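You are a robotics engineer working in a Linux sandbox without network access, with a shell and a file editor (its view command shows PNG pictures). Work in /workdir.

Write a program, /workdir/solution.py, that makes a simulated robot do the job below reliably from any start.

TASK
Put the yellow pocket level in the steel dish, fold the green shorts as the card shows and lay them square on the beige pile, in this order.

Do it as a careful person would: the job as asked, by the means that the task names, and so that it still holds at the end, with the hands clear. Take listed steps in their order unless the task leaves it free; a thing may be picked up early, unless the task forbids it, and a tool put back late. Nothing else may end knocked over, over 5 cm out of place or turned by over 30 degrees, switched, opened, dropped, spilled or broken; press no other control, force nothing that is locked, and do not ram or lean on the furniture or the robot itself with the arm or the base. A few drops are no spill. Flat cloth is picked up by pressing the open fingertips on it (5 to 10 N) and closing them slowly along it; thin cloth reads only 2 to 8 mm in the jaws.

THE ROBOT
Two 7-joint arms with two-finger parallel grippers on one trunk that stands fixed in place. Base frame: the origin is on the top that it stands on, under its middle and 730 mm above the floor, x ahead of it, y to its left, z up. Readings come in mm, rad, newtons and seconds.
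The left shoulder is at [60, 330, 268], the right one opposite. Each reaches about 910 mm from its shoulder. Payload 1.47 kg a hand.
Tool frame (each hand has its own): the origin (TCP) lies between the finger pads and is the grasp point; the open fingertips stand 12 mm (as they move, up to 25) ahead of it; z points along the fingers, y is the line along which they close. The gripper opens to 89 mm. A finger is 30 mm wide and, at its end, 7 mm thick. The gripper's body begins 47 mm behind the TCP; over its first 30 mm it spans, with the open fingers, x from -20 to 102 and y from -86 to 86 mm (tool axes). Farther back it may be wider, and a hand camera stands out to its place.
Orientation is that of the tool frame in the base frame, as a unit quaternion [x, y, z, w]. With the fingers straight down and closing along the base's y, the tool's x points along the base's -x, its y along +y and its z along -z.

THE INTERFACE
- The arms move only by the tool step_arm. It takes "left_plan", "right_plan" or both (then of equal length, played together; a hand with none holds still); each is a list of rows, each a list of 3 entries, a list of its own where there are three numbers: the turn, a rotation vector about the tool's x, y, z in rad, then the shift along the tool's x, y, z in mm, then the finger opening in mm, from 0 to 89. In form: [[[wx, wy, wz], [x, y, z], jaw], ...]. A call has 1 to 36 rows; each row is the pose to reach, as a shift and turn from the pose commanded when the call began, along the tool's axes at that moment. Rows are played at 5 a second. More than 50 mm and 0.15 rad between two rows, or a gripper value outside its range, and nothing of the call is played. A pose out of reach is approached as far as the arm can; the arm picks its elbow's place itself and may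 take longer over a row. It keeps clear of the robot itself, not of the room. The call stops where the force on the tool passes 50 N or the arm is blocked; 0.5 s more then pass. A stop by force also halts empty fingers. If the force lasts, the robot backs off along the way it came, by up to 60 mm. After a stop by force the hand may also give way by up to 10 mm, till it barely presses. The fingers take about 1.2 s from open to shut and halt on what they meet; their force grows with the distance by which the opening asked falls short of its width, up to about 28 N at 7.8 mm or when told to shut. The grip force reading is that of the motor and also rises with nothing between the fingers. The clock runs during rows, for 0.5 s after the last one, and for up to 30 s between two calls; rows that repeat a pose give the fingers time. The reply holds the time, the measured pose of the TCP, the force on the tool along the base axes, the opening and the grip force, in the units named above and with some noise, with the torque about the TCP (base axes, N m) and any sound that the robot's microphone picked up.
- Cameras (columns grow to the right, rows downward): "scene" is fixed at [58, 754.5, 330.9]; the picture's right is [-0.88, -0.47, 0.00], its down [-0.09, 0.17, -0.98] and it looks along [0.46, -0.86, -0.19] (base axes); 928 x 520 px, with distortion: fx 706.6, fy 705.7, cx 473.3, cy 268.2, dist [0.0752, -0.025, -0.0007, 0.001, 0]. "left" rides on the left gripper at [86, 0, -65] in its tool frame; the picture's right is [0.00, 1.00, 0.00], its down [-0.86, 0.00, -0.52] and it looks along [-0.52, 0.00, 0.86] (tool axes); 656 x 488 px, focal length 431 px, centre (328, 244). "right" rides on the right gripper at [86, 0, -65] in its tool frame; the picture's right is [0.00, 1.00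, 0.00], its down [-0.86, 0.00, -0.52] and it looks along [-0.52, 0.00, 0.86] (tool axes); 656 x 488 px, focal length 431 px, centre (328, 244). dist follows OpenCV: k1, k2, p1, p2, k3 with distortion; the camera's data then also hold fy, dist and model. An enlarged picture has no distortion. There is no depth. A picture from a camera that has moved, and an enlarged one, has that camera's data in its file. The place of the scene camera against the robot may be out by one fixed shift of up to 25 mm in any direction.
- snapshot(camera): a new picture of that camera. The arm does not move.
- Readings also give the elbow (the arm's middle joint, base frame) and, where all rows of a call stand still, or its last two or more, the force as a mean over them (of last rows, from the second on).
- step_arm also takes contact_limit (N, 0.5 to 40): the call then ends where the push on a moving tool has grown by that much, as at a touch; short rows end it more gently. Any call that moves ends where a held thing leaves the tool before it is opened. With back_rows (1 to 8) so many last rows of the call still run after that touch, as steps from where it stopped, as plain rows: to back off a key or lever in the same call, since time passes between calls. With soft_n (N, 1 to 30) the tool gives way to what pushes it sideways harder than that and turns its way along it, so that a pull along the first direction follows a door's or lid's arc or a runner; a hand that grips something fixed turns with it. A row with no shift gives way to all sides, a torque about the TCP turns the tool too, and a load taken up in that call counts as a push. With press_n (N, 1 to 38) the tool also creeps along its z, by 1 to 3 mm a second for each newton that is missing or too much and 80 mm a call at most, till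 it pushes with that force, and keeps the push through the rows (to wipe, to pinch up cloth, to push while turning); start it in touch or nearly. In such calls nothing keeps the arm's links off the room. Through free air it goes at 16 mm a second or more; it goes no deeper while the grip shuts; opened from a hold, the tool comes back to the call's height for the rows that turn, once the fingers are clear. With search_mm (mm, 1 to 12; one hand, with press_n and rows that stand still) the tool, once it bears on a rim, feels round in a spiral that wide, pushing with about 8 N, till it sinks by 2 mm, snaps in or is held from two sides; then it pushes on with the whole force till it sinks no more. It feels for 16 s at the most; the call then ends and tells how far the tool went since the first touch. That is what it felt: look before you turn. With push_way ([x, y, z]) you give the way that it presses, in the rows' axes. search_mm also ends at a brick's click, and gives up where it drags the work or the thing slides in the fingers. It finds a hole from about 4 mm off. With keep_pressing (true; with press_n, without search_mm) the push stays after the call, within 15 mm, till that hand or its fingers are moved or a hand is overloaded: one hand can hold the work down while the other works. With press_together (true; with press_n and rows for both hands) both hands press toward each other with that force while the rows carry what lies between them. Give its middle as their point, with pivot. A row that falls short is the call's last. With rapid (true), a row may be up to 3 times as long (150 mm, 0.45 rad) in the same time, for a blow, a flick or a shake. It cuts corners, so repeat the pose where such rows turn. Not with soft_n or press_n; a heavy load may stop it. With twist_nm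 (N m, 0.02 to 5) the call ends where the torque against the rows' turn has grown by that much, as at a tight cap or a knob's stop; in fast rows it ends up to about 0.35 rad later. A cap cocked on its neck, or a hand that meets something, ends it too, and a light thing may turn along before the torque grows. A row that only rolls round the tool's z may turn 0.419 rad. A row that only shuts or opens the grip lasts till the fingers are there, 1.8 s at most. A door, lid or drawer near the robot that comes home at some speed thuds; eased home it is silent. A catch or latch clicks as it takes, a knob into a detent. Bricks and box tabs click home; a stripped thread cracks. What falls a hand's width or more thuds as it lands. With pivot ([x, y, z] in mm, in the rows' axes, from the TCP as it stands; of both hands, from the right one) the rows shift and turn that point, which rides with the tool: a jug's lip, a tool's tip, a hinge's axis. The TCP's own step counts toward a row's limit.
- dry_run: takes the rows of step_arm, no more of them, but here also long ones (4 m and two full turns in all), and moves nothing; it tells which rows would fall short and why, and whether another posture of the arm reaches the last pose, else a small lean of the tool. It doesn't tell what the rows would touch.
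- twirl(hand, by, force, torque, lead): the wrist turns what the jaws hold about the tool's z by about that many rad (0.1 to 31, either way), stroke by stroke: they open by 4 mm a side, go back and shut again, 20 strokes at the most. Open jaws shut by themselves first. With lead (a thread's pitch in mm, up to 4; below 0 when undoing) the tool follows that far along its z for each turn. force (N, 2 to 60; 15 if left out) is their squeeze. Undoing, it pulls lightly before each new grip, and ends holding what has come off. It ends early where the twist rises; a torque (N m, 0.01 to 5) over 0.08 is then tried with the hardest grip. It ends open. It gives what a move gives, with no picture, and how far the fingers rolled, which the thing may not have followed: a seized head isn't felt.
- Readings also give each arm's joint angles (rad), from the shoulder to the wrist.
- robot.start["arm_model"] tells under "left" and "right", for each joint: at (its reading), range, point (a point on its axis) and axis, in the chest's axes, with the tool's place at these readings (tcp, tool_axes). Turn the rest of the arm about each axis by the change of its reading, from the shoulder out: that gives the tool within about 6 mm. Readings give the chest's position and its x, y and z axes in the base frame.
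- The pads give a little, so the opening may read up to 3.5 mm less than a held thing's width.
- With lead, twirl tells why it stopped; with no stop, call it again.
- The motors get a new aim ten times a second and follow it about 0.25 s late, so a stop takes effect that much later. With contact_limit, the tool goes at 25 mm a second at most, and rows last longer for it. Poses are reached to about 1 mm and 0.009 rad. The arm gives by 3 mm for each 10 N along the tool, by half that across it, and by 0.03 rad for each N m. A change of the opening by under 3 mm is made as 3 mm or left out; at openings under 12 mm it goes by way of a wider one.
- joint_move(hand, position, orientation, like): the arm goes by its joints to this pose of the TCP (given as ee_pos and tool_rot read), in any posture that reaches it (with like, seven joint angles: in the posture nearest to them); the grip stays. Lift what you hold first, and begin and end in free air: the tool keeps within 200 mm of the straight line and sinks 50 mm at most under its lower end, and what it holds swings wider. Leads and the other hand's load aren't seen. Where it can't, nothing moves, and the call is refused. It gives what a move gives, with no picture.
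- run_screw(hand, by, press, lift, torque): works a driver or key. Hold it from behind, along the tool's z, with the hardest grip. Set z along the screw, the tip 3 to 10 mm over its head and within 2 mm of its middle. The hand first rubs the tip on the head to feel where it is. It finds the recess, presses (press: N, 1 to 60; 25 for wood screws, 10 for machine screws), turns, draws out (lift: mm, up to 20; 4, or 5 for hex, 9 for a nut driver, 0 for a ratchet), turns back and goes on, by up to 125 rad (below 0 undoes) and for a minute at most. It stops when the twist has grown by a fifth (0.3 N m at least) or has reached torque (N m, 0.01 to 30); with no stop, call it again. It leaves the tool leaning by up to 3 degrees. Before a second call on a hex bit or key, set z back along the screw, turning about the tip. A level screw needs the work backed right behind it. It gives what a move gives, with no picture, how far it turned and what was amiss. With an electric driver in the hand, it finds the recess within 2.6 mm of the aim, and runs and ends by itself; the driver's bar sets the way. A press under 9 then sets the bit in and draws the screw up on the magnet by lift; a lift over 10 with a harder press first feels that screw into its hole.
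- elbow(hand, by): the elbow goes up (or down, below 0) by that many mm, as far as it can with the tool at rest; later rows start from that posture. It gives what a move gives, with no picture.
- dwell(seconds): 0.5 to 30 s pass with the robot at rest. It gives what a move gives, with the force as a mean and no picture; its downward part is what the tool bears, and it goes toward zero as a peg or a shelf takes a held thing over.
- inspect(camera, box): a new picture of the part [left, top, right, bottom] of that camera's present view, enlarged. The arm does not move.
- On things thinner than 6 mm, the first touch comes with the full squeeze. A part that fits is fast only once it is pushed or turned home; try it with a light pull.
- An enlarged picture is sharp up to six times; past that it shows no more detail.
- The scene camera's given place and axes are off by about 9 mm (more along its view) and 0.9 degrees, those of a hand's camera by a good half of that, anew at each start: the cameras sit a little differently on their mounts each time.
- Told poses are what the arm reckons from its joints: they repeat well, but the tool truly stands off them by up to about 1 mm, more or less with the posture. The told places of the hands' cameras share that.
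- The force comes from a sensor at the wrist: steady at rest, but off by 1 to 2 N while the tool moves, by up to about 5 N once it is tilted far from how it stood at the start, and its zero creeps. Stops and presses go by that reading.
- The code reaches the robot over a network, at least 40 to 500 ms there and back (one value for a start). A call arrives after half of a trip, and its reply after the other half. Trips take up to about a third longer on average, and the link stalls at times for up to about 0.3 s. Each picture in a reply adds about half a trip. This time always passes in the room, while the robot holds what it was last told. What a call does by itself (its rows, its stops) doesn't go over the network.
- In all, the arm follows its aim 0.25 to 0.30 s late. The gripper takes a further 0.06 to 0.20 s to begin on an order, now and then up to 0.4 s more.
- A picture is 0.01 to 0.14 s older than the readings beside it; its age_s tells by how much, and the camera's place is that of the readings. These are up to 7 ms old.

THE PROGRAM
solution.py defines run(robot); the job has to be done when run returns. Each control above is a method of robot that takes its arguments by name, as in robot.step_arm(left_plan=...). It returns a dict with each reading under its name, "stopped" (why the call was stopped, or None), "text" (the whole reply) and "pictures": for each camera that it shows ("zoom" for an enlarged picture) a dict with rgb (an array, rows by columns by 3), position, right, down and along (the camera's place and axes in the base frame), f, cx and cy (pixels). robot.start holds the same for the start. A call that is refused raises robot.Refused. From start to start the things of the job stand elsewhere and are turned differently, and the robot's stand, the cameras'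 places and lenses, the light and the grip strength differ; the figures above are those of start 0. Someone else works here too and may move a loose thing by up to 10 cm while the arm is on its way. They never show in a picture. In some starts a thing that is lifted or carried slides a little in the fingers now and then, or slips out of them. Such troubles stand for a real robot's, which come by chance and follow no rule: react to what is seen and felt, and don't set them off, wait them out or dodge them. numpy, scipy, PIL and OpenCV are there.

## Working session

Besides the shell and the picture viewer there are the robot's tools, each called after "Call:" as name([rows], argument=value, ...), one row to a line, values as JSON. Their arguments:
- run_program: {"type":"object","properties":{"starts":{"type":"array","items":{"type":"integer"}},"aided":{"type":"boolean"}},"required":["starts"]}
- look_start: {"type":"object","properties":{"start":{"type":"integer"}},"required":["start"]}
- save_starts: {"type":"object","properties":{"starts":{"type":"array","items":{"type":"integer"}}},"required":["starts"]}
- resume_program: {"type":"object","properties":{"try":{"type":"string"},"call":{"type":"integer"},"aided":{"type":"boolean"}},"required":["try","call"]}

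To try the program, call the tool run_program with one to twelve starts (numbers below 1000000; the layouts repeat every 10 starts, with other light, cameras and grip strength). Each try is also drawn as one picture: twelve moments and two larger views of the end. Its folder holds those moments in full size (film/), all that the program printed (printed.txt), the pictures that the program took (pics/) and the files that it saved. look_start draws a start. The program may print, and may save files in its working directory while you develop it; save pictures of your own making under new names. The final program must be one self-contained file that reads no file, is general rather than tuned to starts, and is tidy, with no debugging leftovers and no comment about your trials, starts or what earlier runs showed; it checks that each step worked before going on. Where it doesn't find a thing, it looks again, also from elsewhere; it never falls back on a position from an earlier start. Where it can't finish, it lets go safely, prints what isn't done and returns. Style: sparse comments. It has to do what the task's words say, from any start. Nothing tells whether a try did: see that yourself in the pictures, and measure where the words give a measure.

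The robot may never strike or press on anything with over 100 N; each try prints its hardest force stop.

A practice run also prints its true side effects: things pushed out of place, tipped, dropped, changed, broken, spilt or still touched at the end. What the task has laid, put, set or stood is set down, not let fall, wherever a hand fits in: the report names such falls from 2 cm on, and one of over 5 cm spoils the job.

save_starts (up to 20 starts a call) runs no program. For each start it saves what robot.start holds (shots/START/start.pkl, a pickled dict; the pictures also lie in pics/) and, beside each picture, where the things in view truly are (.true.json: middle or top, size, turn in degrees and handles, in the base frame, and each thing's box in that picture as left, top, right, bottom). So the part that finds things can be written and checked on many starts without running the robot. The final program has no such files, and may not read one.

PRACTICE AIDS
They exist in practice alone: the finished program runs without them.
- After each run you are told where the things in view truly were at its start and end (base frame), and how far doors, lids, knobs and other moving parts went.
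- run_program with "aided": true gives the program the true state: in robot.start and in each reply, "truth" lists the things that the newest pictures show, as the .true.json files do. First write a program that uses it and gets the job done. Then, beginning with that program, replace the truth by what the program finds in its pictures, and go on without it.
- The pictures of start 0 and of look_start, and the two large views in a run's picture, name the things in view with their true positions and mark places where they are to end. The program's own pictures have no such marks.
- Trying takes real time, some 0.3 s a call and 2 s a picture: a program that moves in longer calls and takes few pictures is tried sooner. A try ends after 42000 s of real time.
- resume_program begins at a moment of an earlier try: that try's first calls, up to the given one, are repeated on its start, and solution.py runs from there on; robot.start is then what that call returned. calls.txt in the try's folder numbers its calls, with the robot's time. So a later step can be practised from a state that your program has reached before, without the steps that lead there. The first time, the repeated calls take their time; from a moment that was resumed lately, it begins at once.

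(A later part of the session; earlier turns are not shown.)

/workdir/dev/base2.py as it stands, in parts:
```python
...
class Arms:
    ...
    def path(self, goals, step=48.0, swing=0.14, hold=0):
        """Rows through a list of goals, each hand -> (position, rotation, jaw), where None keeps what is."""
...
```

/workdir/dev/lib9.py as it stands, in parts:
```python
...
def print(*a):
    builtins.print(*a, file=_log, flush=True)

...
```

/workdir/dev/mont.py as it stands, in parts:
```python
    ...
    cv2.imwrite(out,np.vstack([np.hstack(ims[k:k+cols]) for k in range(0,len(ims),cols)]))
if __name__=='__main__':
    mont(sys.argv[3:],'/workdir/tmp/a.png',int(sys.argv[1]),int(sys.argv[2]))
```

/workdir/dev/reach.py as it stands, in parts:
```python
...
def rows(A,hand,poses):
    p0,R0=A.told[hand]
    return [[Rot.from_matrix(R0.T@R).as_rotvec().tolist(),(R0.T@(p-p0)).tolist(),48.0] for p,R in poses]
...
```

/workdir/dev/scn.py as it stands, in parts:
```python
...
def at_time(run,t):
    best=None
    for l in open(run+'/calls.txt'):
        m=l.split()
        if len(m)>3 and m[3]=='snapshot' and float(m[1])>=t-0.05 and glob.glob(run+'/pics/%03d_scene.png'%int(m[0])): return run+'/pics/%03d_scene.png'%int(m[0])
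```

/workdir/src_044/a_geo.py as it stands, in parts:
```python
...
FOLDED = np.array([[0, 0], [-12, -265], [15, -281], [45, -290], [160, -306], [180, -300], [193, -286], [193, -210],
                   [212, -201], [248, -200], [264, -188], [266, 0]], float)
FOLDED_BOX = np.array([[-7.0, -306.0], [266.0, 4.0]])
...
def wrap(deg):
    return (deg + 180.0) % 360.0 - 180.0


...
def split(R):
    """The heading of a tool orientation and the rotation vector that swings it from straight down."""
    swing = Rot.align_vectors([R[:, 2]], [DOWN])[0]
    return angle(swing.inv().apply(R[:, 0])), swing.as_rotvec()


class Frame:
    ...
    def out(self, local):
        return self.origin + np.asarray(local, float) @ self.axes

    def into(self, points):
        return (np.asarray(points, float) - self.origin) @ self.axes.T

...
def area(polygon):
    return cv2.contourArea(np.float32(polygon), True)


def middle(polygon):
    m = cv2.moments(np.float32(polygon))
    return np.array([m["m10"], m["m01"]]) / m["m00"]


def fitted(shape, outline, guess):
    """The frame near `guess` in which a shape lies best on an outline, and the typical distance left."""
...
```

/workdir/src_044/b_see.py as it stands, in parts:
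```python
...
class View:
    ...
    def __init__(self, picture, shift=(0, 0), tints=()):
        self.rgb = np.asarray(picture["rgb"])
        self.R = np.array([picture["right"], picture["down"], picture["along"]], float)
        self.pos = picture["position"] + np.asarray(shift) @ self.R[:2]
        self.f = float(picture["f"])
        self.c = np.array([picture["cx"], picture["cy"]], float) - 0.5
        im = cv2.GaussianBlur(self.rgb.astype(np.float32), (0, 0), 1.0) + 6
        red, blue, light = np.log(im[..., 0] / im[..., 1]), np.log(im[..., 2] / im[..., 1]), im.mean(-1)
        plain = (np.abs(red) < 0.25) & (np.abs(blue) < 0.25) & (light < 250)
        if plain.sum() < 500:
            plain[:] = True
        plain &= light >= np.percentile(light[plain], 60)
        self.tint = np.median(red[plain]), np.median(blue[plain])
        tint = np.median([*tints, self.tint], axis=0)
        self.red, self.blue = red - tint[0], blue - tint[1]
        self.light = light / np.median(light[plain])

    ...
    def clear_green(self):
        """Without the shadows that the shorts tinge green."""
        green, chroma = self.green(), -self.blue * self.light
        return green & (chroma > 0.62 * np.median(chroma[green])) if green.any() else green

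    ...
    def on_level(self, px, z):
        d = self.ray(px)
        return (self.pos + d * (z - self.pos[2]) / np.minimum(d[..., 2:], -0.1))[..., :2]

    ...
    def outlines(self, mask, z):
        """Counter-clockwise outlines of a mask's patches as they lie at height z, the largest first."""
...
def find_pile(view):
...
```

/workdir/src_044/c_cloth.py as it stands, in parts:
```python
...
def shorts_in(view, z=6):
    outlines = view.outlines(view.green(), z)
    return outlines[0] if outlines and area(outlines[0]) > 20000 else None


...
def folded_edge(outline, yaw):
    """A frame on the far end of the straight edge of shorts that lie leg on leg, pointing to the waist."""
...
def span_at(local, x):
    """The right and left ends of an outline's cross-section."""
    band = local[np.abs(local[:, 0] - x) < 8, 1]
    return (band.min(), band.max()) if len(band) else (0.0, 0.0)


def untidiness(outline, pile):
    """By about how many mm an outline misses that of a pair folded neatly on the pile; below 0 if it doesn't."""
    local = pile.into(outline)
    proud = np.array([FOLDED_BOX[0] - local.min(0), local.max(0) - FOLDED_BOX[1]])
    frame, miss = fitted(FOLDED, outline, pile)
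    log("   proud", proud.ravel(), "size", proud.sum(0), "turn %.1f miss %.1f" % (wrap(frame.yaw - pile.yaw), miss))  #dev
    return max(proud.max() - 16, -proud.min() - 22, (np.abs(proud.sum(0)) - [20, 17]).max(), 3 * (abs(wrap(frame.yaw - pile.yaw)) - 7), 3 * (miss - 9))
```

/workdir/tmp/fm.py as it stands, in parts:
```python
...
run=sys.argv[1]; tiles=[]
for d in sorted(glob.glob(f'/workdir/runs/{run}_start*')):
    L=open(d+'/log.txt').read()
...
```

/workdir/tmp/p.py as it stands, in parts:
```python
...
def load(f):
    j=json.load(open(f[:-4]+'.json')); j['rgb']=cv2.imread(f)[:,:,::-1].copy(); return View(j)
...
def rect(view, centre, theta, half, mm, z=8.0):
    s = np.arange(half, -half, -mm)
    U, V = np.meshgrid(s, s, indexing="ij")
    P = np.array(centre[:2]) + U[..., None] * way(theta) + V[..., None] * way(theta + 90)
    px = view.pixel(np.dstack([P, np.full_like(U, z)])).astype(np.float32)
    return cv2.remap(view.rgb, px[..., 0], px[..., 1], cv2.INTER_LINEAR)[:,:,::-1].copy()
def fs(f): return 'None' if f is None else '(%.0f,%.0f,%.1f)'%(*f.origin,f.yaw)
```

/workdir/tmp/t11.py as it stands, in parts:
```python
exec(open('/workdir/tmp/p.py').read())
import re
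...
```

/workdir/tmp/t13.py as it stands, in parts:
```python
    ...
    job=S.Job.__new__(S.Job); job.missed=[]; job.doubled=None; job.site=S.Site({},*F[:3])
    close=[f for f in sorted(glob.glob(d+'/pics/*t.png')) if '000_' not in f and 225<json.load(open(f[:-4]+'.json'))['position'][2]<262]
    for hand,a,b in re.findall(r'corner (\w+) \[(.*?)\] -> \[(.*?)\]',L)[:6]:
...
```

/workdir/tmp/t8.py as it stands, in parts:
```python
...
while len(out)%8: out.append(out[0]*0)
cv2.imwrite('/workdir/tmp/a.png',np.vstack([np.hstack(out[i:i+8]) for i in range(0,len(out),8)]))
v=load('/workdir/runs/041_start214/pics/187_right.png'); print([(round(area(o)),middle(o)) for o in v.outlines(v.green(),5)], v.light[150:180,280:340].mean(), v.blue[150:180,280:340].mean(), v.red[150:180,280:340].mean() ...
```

```bash
cd /workdir; cat > tmp/fin.py <<'E'
# every look at the pile of a final-build run: the pile as found before, and the folds on it
exec(open('/workdir/tmp/p.py').read())
import os
log=lambda *a:None
def pics(d):
    T={int(l.split()[0]):float(l.split()[1]) for l in open(d+'/calls.txt') if l[0].isdigit()}
    return [(f,json.load(open(f[:-4]+'.json'))) for f in sorted(glob.glob(d+'/pics/*t.png')) if '000_' not in f]
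def tile(v,pile,txt):
    im=rect(v,pile.out([130,-150]),pile.yaw,230,1.0,44)
    for P,col in ((FOLDED,(255,80,0)),(np.array([[-9.5,-312.5],[268.5,-312.5],[268.5,4.5],[-9.5,4.5]]),(0,0,255))):
        cv2.polylines(im,[(230-(P-[130,-150])[:,::-1]).round().astype(np.int32)],True,col,1)
    cv2.putText(im,txt,(5,22),0,0.8,(0,0,255),2); return im
if __name__=='__main__':
    run,mode=sys.argv[1:3]; tiles=[]
    for d in sorted(glob.glob(f'/workdir/runs/{run}_start*')):
        pile=None; rows=[]; fresh=0
        for f,j in pics(d):
            z=j['position'][2]
            if 'left' in f[-9:] and abs(z-590)<5:
                p=find_pile(load(f))
                if p: pile=p; print(d[-3:],os.path.basename(f)[:3],'pile',fs(p))
                else: print(d[-3:],os.path.basename(f)[:3],'pile not found')
                fresh=2
            elif 'left' in f[-9:] and abs(z-558)<7 and pile and fresh:
                v=load(f); o=v.outlines(v.clear_green(),44)[0]; l=pile.into(o); fresh-=1
                fr,miss=fitted(FOLDED,o,pile); pr=np.r_[FOLDED_BOX[0]-l.min(0),l.max(0)-FOLDED_BOX[1]]
                print('   ',os.path.basename(f)[:3],'proud',pr,'size',np.ptp(l,axis=0),'turn %.1f miss %.1f untidy %.1f'%(wrap(fr.yaw-pile.yaw),miss,untidiness(o,pile)))
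                t=tile(v,pile,d[-3:]+' '+os.path.basename(f)[:3])
                if fresh==1: rows.append(t)
                else: rows[-1]=t
        tiles+=rows[-1:] if mode=='last' else rows[:-1] if '258' not in d else rows
    while len(tiles)%4: tiles.append(tiles[0]*0)
    cv2.imwrite('/workdir/tmp/a.png',np.vstack([np.hstack(tiles[i:i+4]) for i in range(0,len(tiles),4)]))
E
python3 tmp/fin.py 044 last
```

```text
240 180 pile (237,416,-3.7)
    206 proud [-6.9 12.   0.8 -5.2] size [266.9 316.8] turn 2.8 miss 5.4 untidy -4.0
    225 proud [-5.6 12.3  3.7 -4.6] size [271.1 317.7] turn 3.1 miss 4.9 untidy -3.7
241 168 pile (113,773,-4.7)
241 279 pile (113,773,-4.7)
241 434 pile (113,773,-4.6)
    461 proud [-23.   -9.3   3.   -8.6] size [253.  292.1] turn 5.9 miss 9.4 untidy 1.2
    466 proud [-22.5  -9.1   2.9  -8.9] size [253.4 292. ] turn 6.1 miss 9.3 untidy 1.0
241 565 pile (74,767,6.5)
    590 proud [-12.7   1.5   9.4  -5.8] size [269.7 305.7] turn -3.7 miss 8.2 untidy -2.5
    595 proud [-12.8   1.4   9.   -6. ] size [269.2 305.4] turn -3.6 miss 8.2 untidy -2.3
241 693 pile (53,760,15.5)
    723 proud [-20.9  -3.6   9.9  -2.2] size [261.9 304.2] turn 2.6 miss 7.3 untidy -1.1
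    741 proud [-19.8  -2.7   9.4  -1.2] size [262.5 306.1] turn 3.5 miss 6.7 untidy -2.2
242 164 pile (236,671,-13.8)
    189 proud [-9.3 -7.   5.3 -0.4] size [269.  302.6] turn 0.7 miss 6.6 untidy -7.1
    209 proud [-5.5 -6.2  6.3 -2.5] size [273.8 301.2] turn 0.2 miss 5.9 untidy -8.2
243 167 pile (248,686,-7.4)
243 273 pile (249,686,-7.6)
    296 proud [-8.9 -3.7  2.1 -6. ] size [266.2 300.3] turn 1.6 miss 7.8 untidy -3.7
    315 proud [-6.8 -6.3  3.3 -4. ] size [269.5 299.7] turn 0.8 miss 6.6 untidy -6.7
244 154 pile (26,686,23.7)
244 279 pile (26,686,23.8)
    305 proud [-24.6  10.8  15.6   0.3] size [264.  321.1] turn 4.2 miss 6.6 untidy 2.6
    324 proud [-20.4  10.7  15.7   2. ] size [268.4 322.7] turn 4.5 miss 5.8 untidy -0.3
245 178 pile (187,654,18.3)
245 352 pile (187,653,18.4)
    376 proud [-23.2  17.4  14.1   5.4] size [263.9 332.8] turn 4.4 miss 6.9 untidy 5.8
    394 proud [-21.2  15.9  13.7   4.9] size [265.5 330.8] turn 4.7 miss 6.1 untidy 3.8
245 627 pile (187,654,18.3)
    650 proud [-21.2   6.9  12.9  -8.3] size [264.7 308.6] turn -0.1 miss 5.0 untidy -0.8
    668 proud [-17.9   6.8  15.4  -8.9] size [270.5 307.9] turn 0.5 miss 3.8 untidy -0.6
246 163 pile (73,764,-8.2)
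    190 proud [-6.8 22.3  3.9 -2.6] size [270.1 329.7] turn 1.3 miss 5.8 untidy 6.3
    210 proud [-6.8 21.7  3.8 -4.6] size [270.  327.1] turn 1.7 miss 5.4 untidy 5.7
246 385 pile (74,765,-8.4)
    411 proud [-2.7  9.5 15.4 -7.6] size [285.7 311.9] turn -0.4 miss 6.5 untidy -0.6
    429 proud [ -4.3   9.5  15.5 -11. ] size [284.1 308.5] turn 1.1 miss 5.9 untidy -0.5
247 166 pile (190,673,-3.9)
    191 proud [-12.3   6.4   9.4   0.4] size [270.2 316.8] turn 2.8 miss 4.7 untidy -6.6
    211 proud [-11.9   5.7   9.5   2.1] size [270.6 317.8] turn 2.7 miss 4.2 untidy -6.5
248 170 pile (240,478,0.4)
    196 proud [ -3.6 -33.2  36.1  37.6] size [305.6 314.4] turn -0.5 miss 9.0 untidy 21.6
    201 proud [ -3.  -32.1  35.9  37.4] size [306.  315.2] turn -0.6 miss 9.0 untidy 21.4
248 304 pile (239,478,0.3)
    329 proud [ -0.  -10.1  -4.4  -7.9] size [268.6 292. ] turn 1.0 miss 5.6 untidy 1.0
    348 proud [-0.6 -9.7 -6.5 -7.4] size [265.9 292.9] turn 1.4 miss 5.2 untidy 0.1
249 192 pile (145,639,9.5)
    216 proud [ -7.6 -17.5  -1.2  12.9] size [264.2 305.4] turn 5.0 miss 6.7 untidy -3.1
    236 proud [ -6.6 -16.5  -2.7  12. ] size [263.7 305.4] turn 4.6 miss 6.3 untidy -4.0
254 164 pile (28,674,23.2)
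    192 proud [-24.1  13.3  18.3  -4.2] size [267.2 319.1] turn 2.0 miss 6.7 untidy 2.3
    211 proud [-20.2  12.6  16.4  -5.5] size [269.2 317.1] turn 1.1 miss 6.3 untidy 0.4
254 322 pile (20,670,24.8)
    350 proud [27.8 21.4 55.5 -5. ] size [356.3 326.5] turn -5.1 miss 11.6 untidy 63.3
    355 proud [28.5 21.4 55.4 -4.1] size [357.  327.3] turn -13.1 miss 11.0 untidy 64.0
254 459 pile (20,671,24.7)
    486 proud [ 0.6 -2.8 15.7 22.2] size [289.3 329.4] turn -3.7 miss 7.1 untidy 6.2
    492 proud [ 0.4 -2.6 16.1 21.6] size [289.5 329. ] turn -3.3 miss 7.0 untidy 5.6
254 617 pile (-18,662,30.2)
    642 proud [-21.6   4.1   9.3   5.5] size [260.7 319.6] turn 6.2 miss 6.4 untidy -0.4
    661 proud [-19.4   2.9   8.3   5.4] size [261.9 318.3] turn 5.1 miss 6.4 untidy -2.6
258 250 pile (225,473,2.7)
    275 proud [  0.  -27.4  12.2  15.7] size [285.2 298.3] turn 0.6 miss 6.6 untidy 5.4
    294 proud [  0.2 -27.6  11.1  17.1] size [284.3 299.5] turn 1.6 miss 6.3 untidy 5.6
```

View /workdir/tmp/a.png

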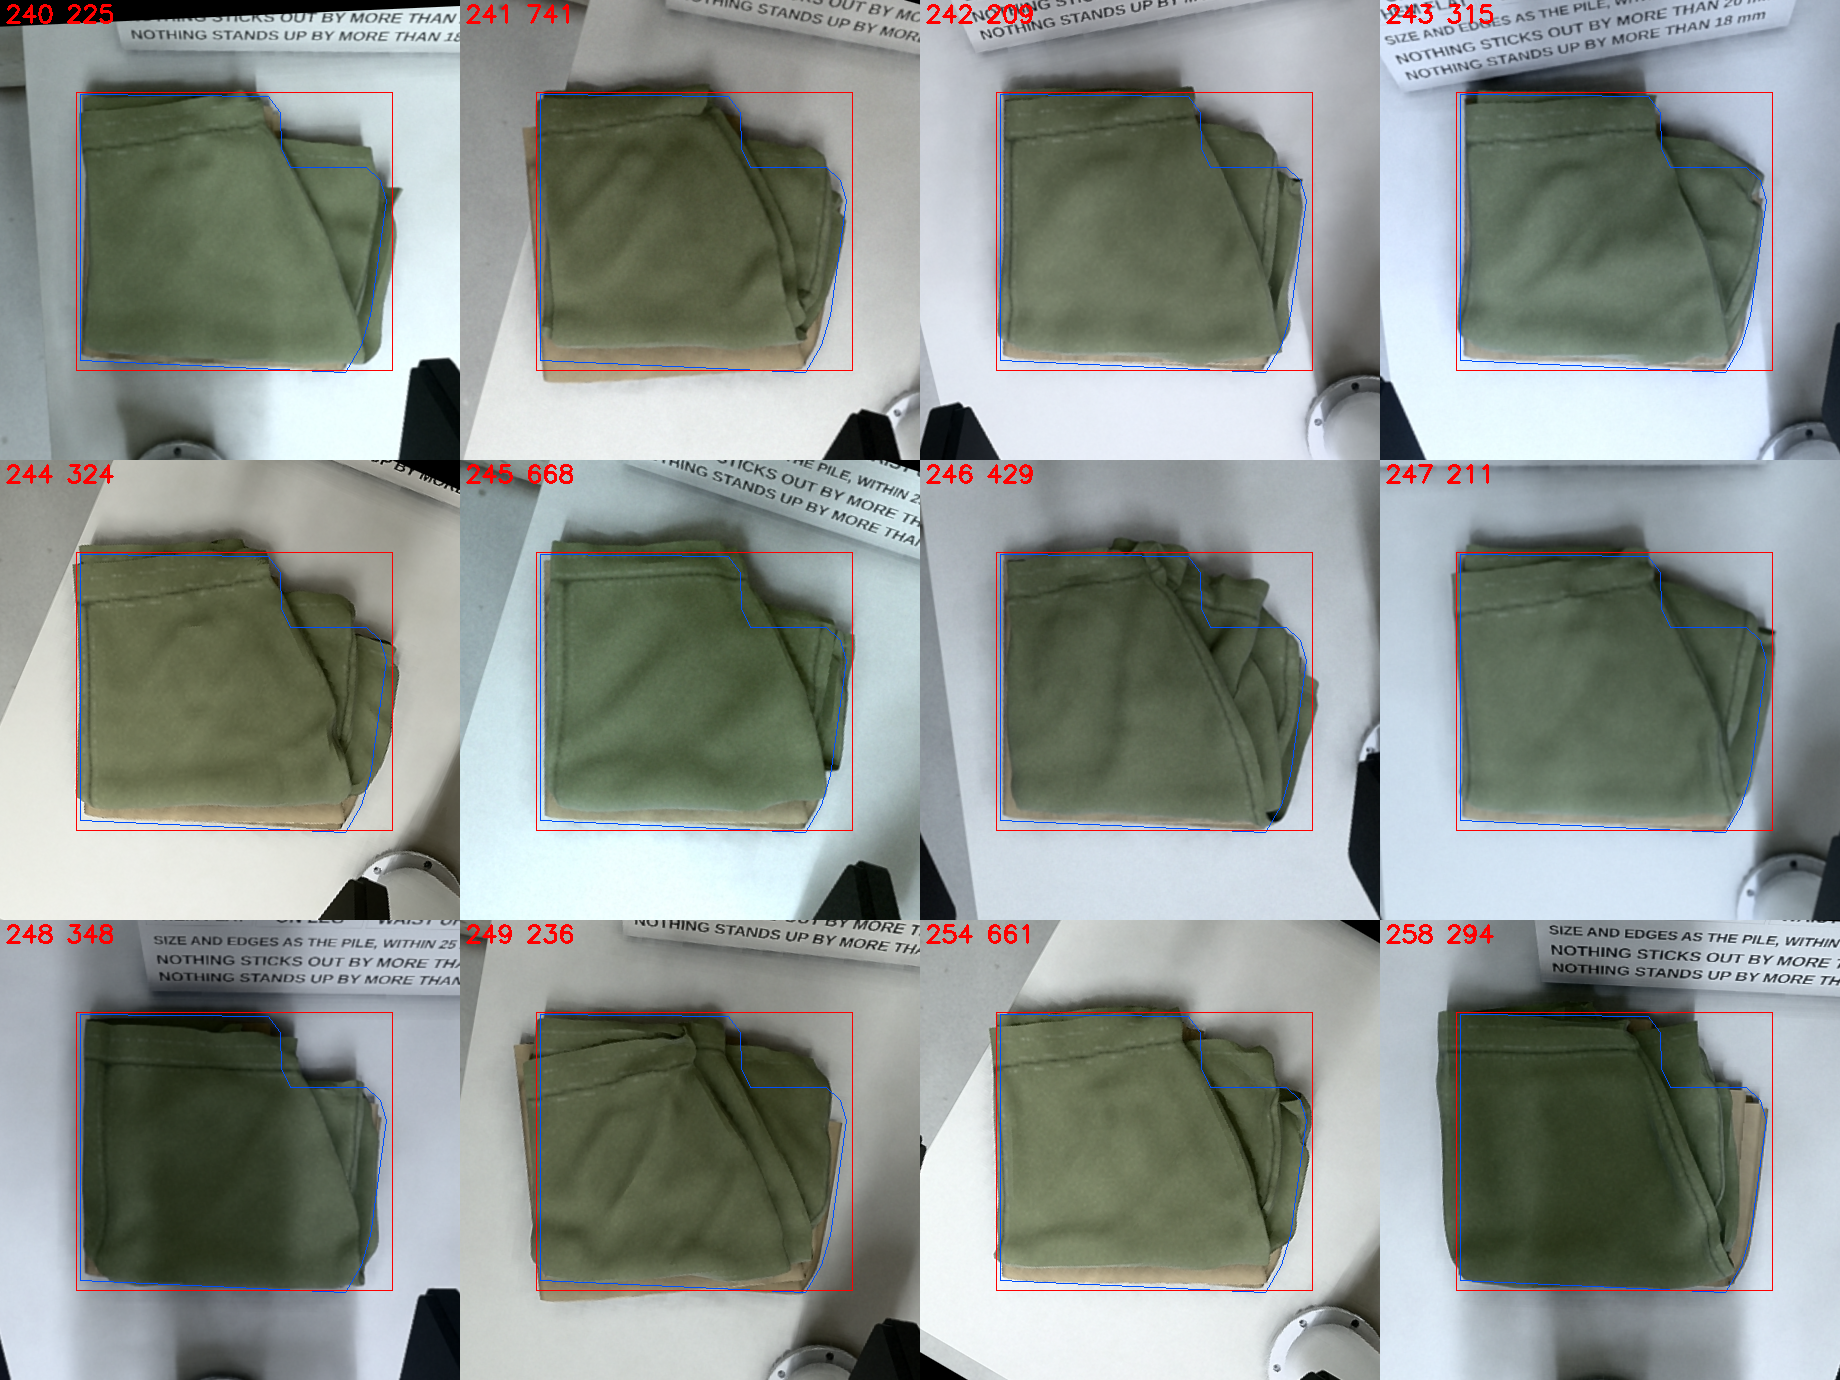

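```bash
cd /workdir; cat > tmp/seq.py <<'E'
exec(open('/workdir/tmp/fin.py').read().split("if __name__")[0])
def over_(v,txt,half=340,mm=2.2):
    c=v.on_level(np.array([v.c]),6)[0]; im=rect(v,c,0,half,mm,6); cv2.putText(im,txt,(3,16),0,0.55,(0,0,255),2); return im
def grid(tiles,n):
    while len(tiles)%n: tiles.append(tiles[0]*0)
    cv2.imwrite('/workdir/tmp/a.png',np.vstack([np.hstack(tiles[i:i+n]) for i in range(0,len(tiles),n)]))
if __name__=='__main__':
    tiles=[]
    for d in sorted(glob.glob(f'/workdir/runs/{sys.argv[1]}_start*')):
        P=pics(d); lastC=None; armed=False
        for f,j in P:
            z=j['position'][2]
            if abs(z-680)<5: lastC=f
            if 'left' in f[-9:] and abs(z-590)<5: armed=True; continue
            if armed and abs(z-620)<5:
                armed=False; v=load(f); o=shorts_in(v,8); e=folded_edge(o,-10 if middle(o)[1]>-100 else -45); l=e.into(o)
                L,W,(hem,ins),hip=-l[:,0].min(),-span_at(l,-275)[0],span_at(l,-400),span_at(l,-150)[0]
                ok=445<L<505 and 250<W<295 and 100000<area(o)<126000 and hip>-266 and -50<ins<15
                print(d[-3:],os.path.basename(f)[:3],'L %.0f W %.0f A %.0f hip %.0f hem %.0f ins %.0f waist %.0f'%(L,W,area(o)/1000,hip,hem,ins,span_at(l,-30)[0]),'ok' if ok else 'BAD')
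                if not ok or d[-3:] in('246','248'):
                    tiles+= [over_(load(lastC),d[-3:]+' C'),over_(v,d[-3:]+' '+os.path.basename(f)[:3]+(' ok' if ok else ' BAD'))]
    grid(tiles,6)
E
python3 tmp/seq.py 044
```

```text
240 184 L 486 W 275 A 120 hip -245 hem -298 ins -10 waist -188 ok
241 171 L 507 W 222 A 108 hip -215 hem -220 ins 46 waist -181 BAD
241 281 L 490 W 234 A 105 hip -223 hem -238 ins 20 waist -183 BAD
241 437 L 474 W 276 A 112 hip -238 hem -291 ins -16 waist -178 ok
241 567 L 475 W 271 A 115 hip -242 hem -287 ins -11 waist -177 ok
241 695 L 476 W 259 A 111 hip -242 hem -273 ins -7 waist -184 ok
242 166 L 477 W 270 A 119 hip -247 hem -288 ins 1 waist -196 ok
243 169 L 479 W 249 A 108 hip -228 hem -265 ins 3 waist -186 BAD
243 275 L 471 W 261 A 112 hip -236 hem -276 ins -5 waist -186 ok
244 156 L 501 W 218 A 107 hip -218 hem -229 ins 29 waist -184 BAD
244 282 L 470 W 270 A 117 hip -249 hem -293 ins -14 waist -193 ok
245 180 L 503 W 351 A 129 hip -278 hem -238 ins 10 waist -204 BAD
245 354 L 469 W 283 A 117 hip -255 hem -293 ins -25 waist -203 ok
245 629 L 476 W 280 A 119 hip -254 hem -289 ins -12 waist -197 ok
246 165 L 478 W 269 A 119 hip -246 hem -291 ins -4 waist -194 ok
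246 387 L 498 W 257 A 119 hip -247 hem -275 ins 13 waist -218 ok
247 168 L 479 W 275 A 120 hip -249 hem -292 ins -10 waist -192 ok
248 173 L 478 W 256 A 109 hip -238 hem -266 ins -4 waist -179 ok
248 307 L 478 W 276 A 120 hip -256 hem -288 ins -9 waist -203 ok
249 194 L 501 W 265 A 117 hip -245 hem -268 ins 2 waist -197 ok
254 167 L 484 W 267 A 118 hip -247 hem -288 ins -3 waist -192 ok
254 324 L 484 W 260 A 116 hip -235 hem -275 ins -1 waist -182 ok
254 461 L 485 W 262 A 117 hip -236 hem -279 ins 6 waist -182 ok
254 619 L 480 W 272 A 119 hip -247 hem -294 ins -15 waist -193 ok
258 254 L 477 W 259 A 110 hip -232 hem -270 ins -7 waist -181 ok
```

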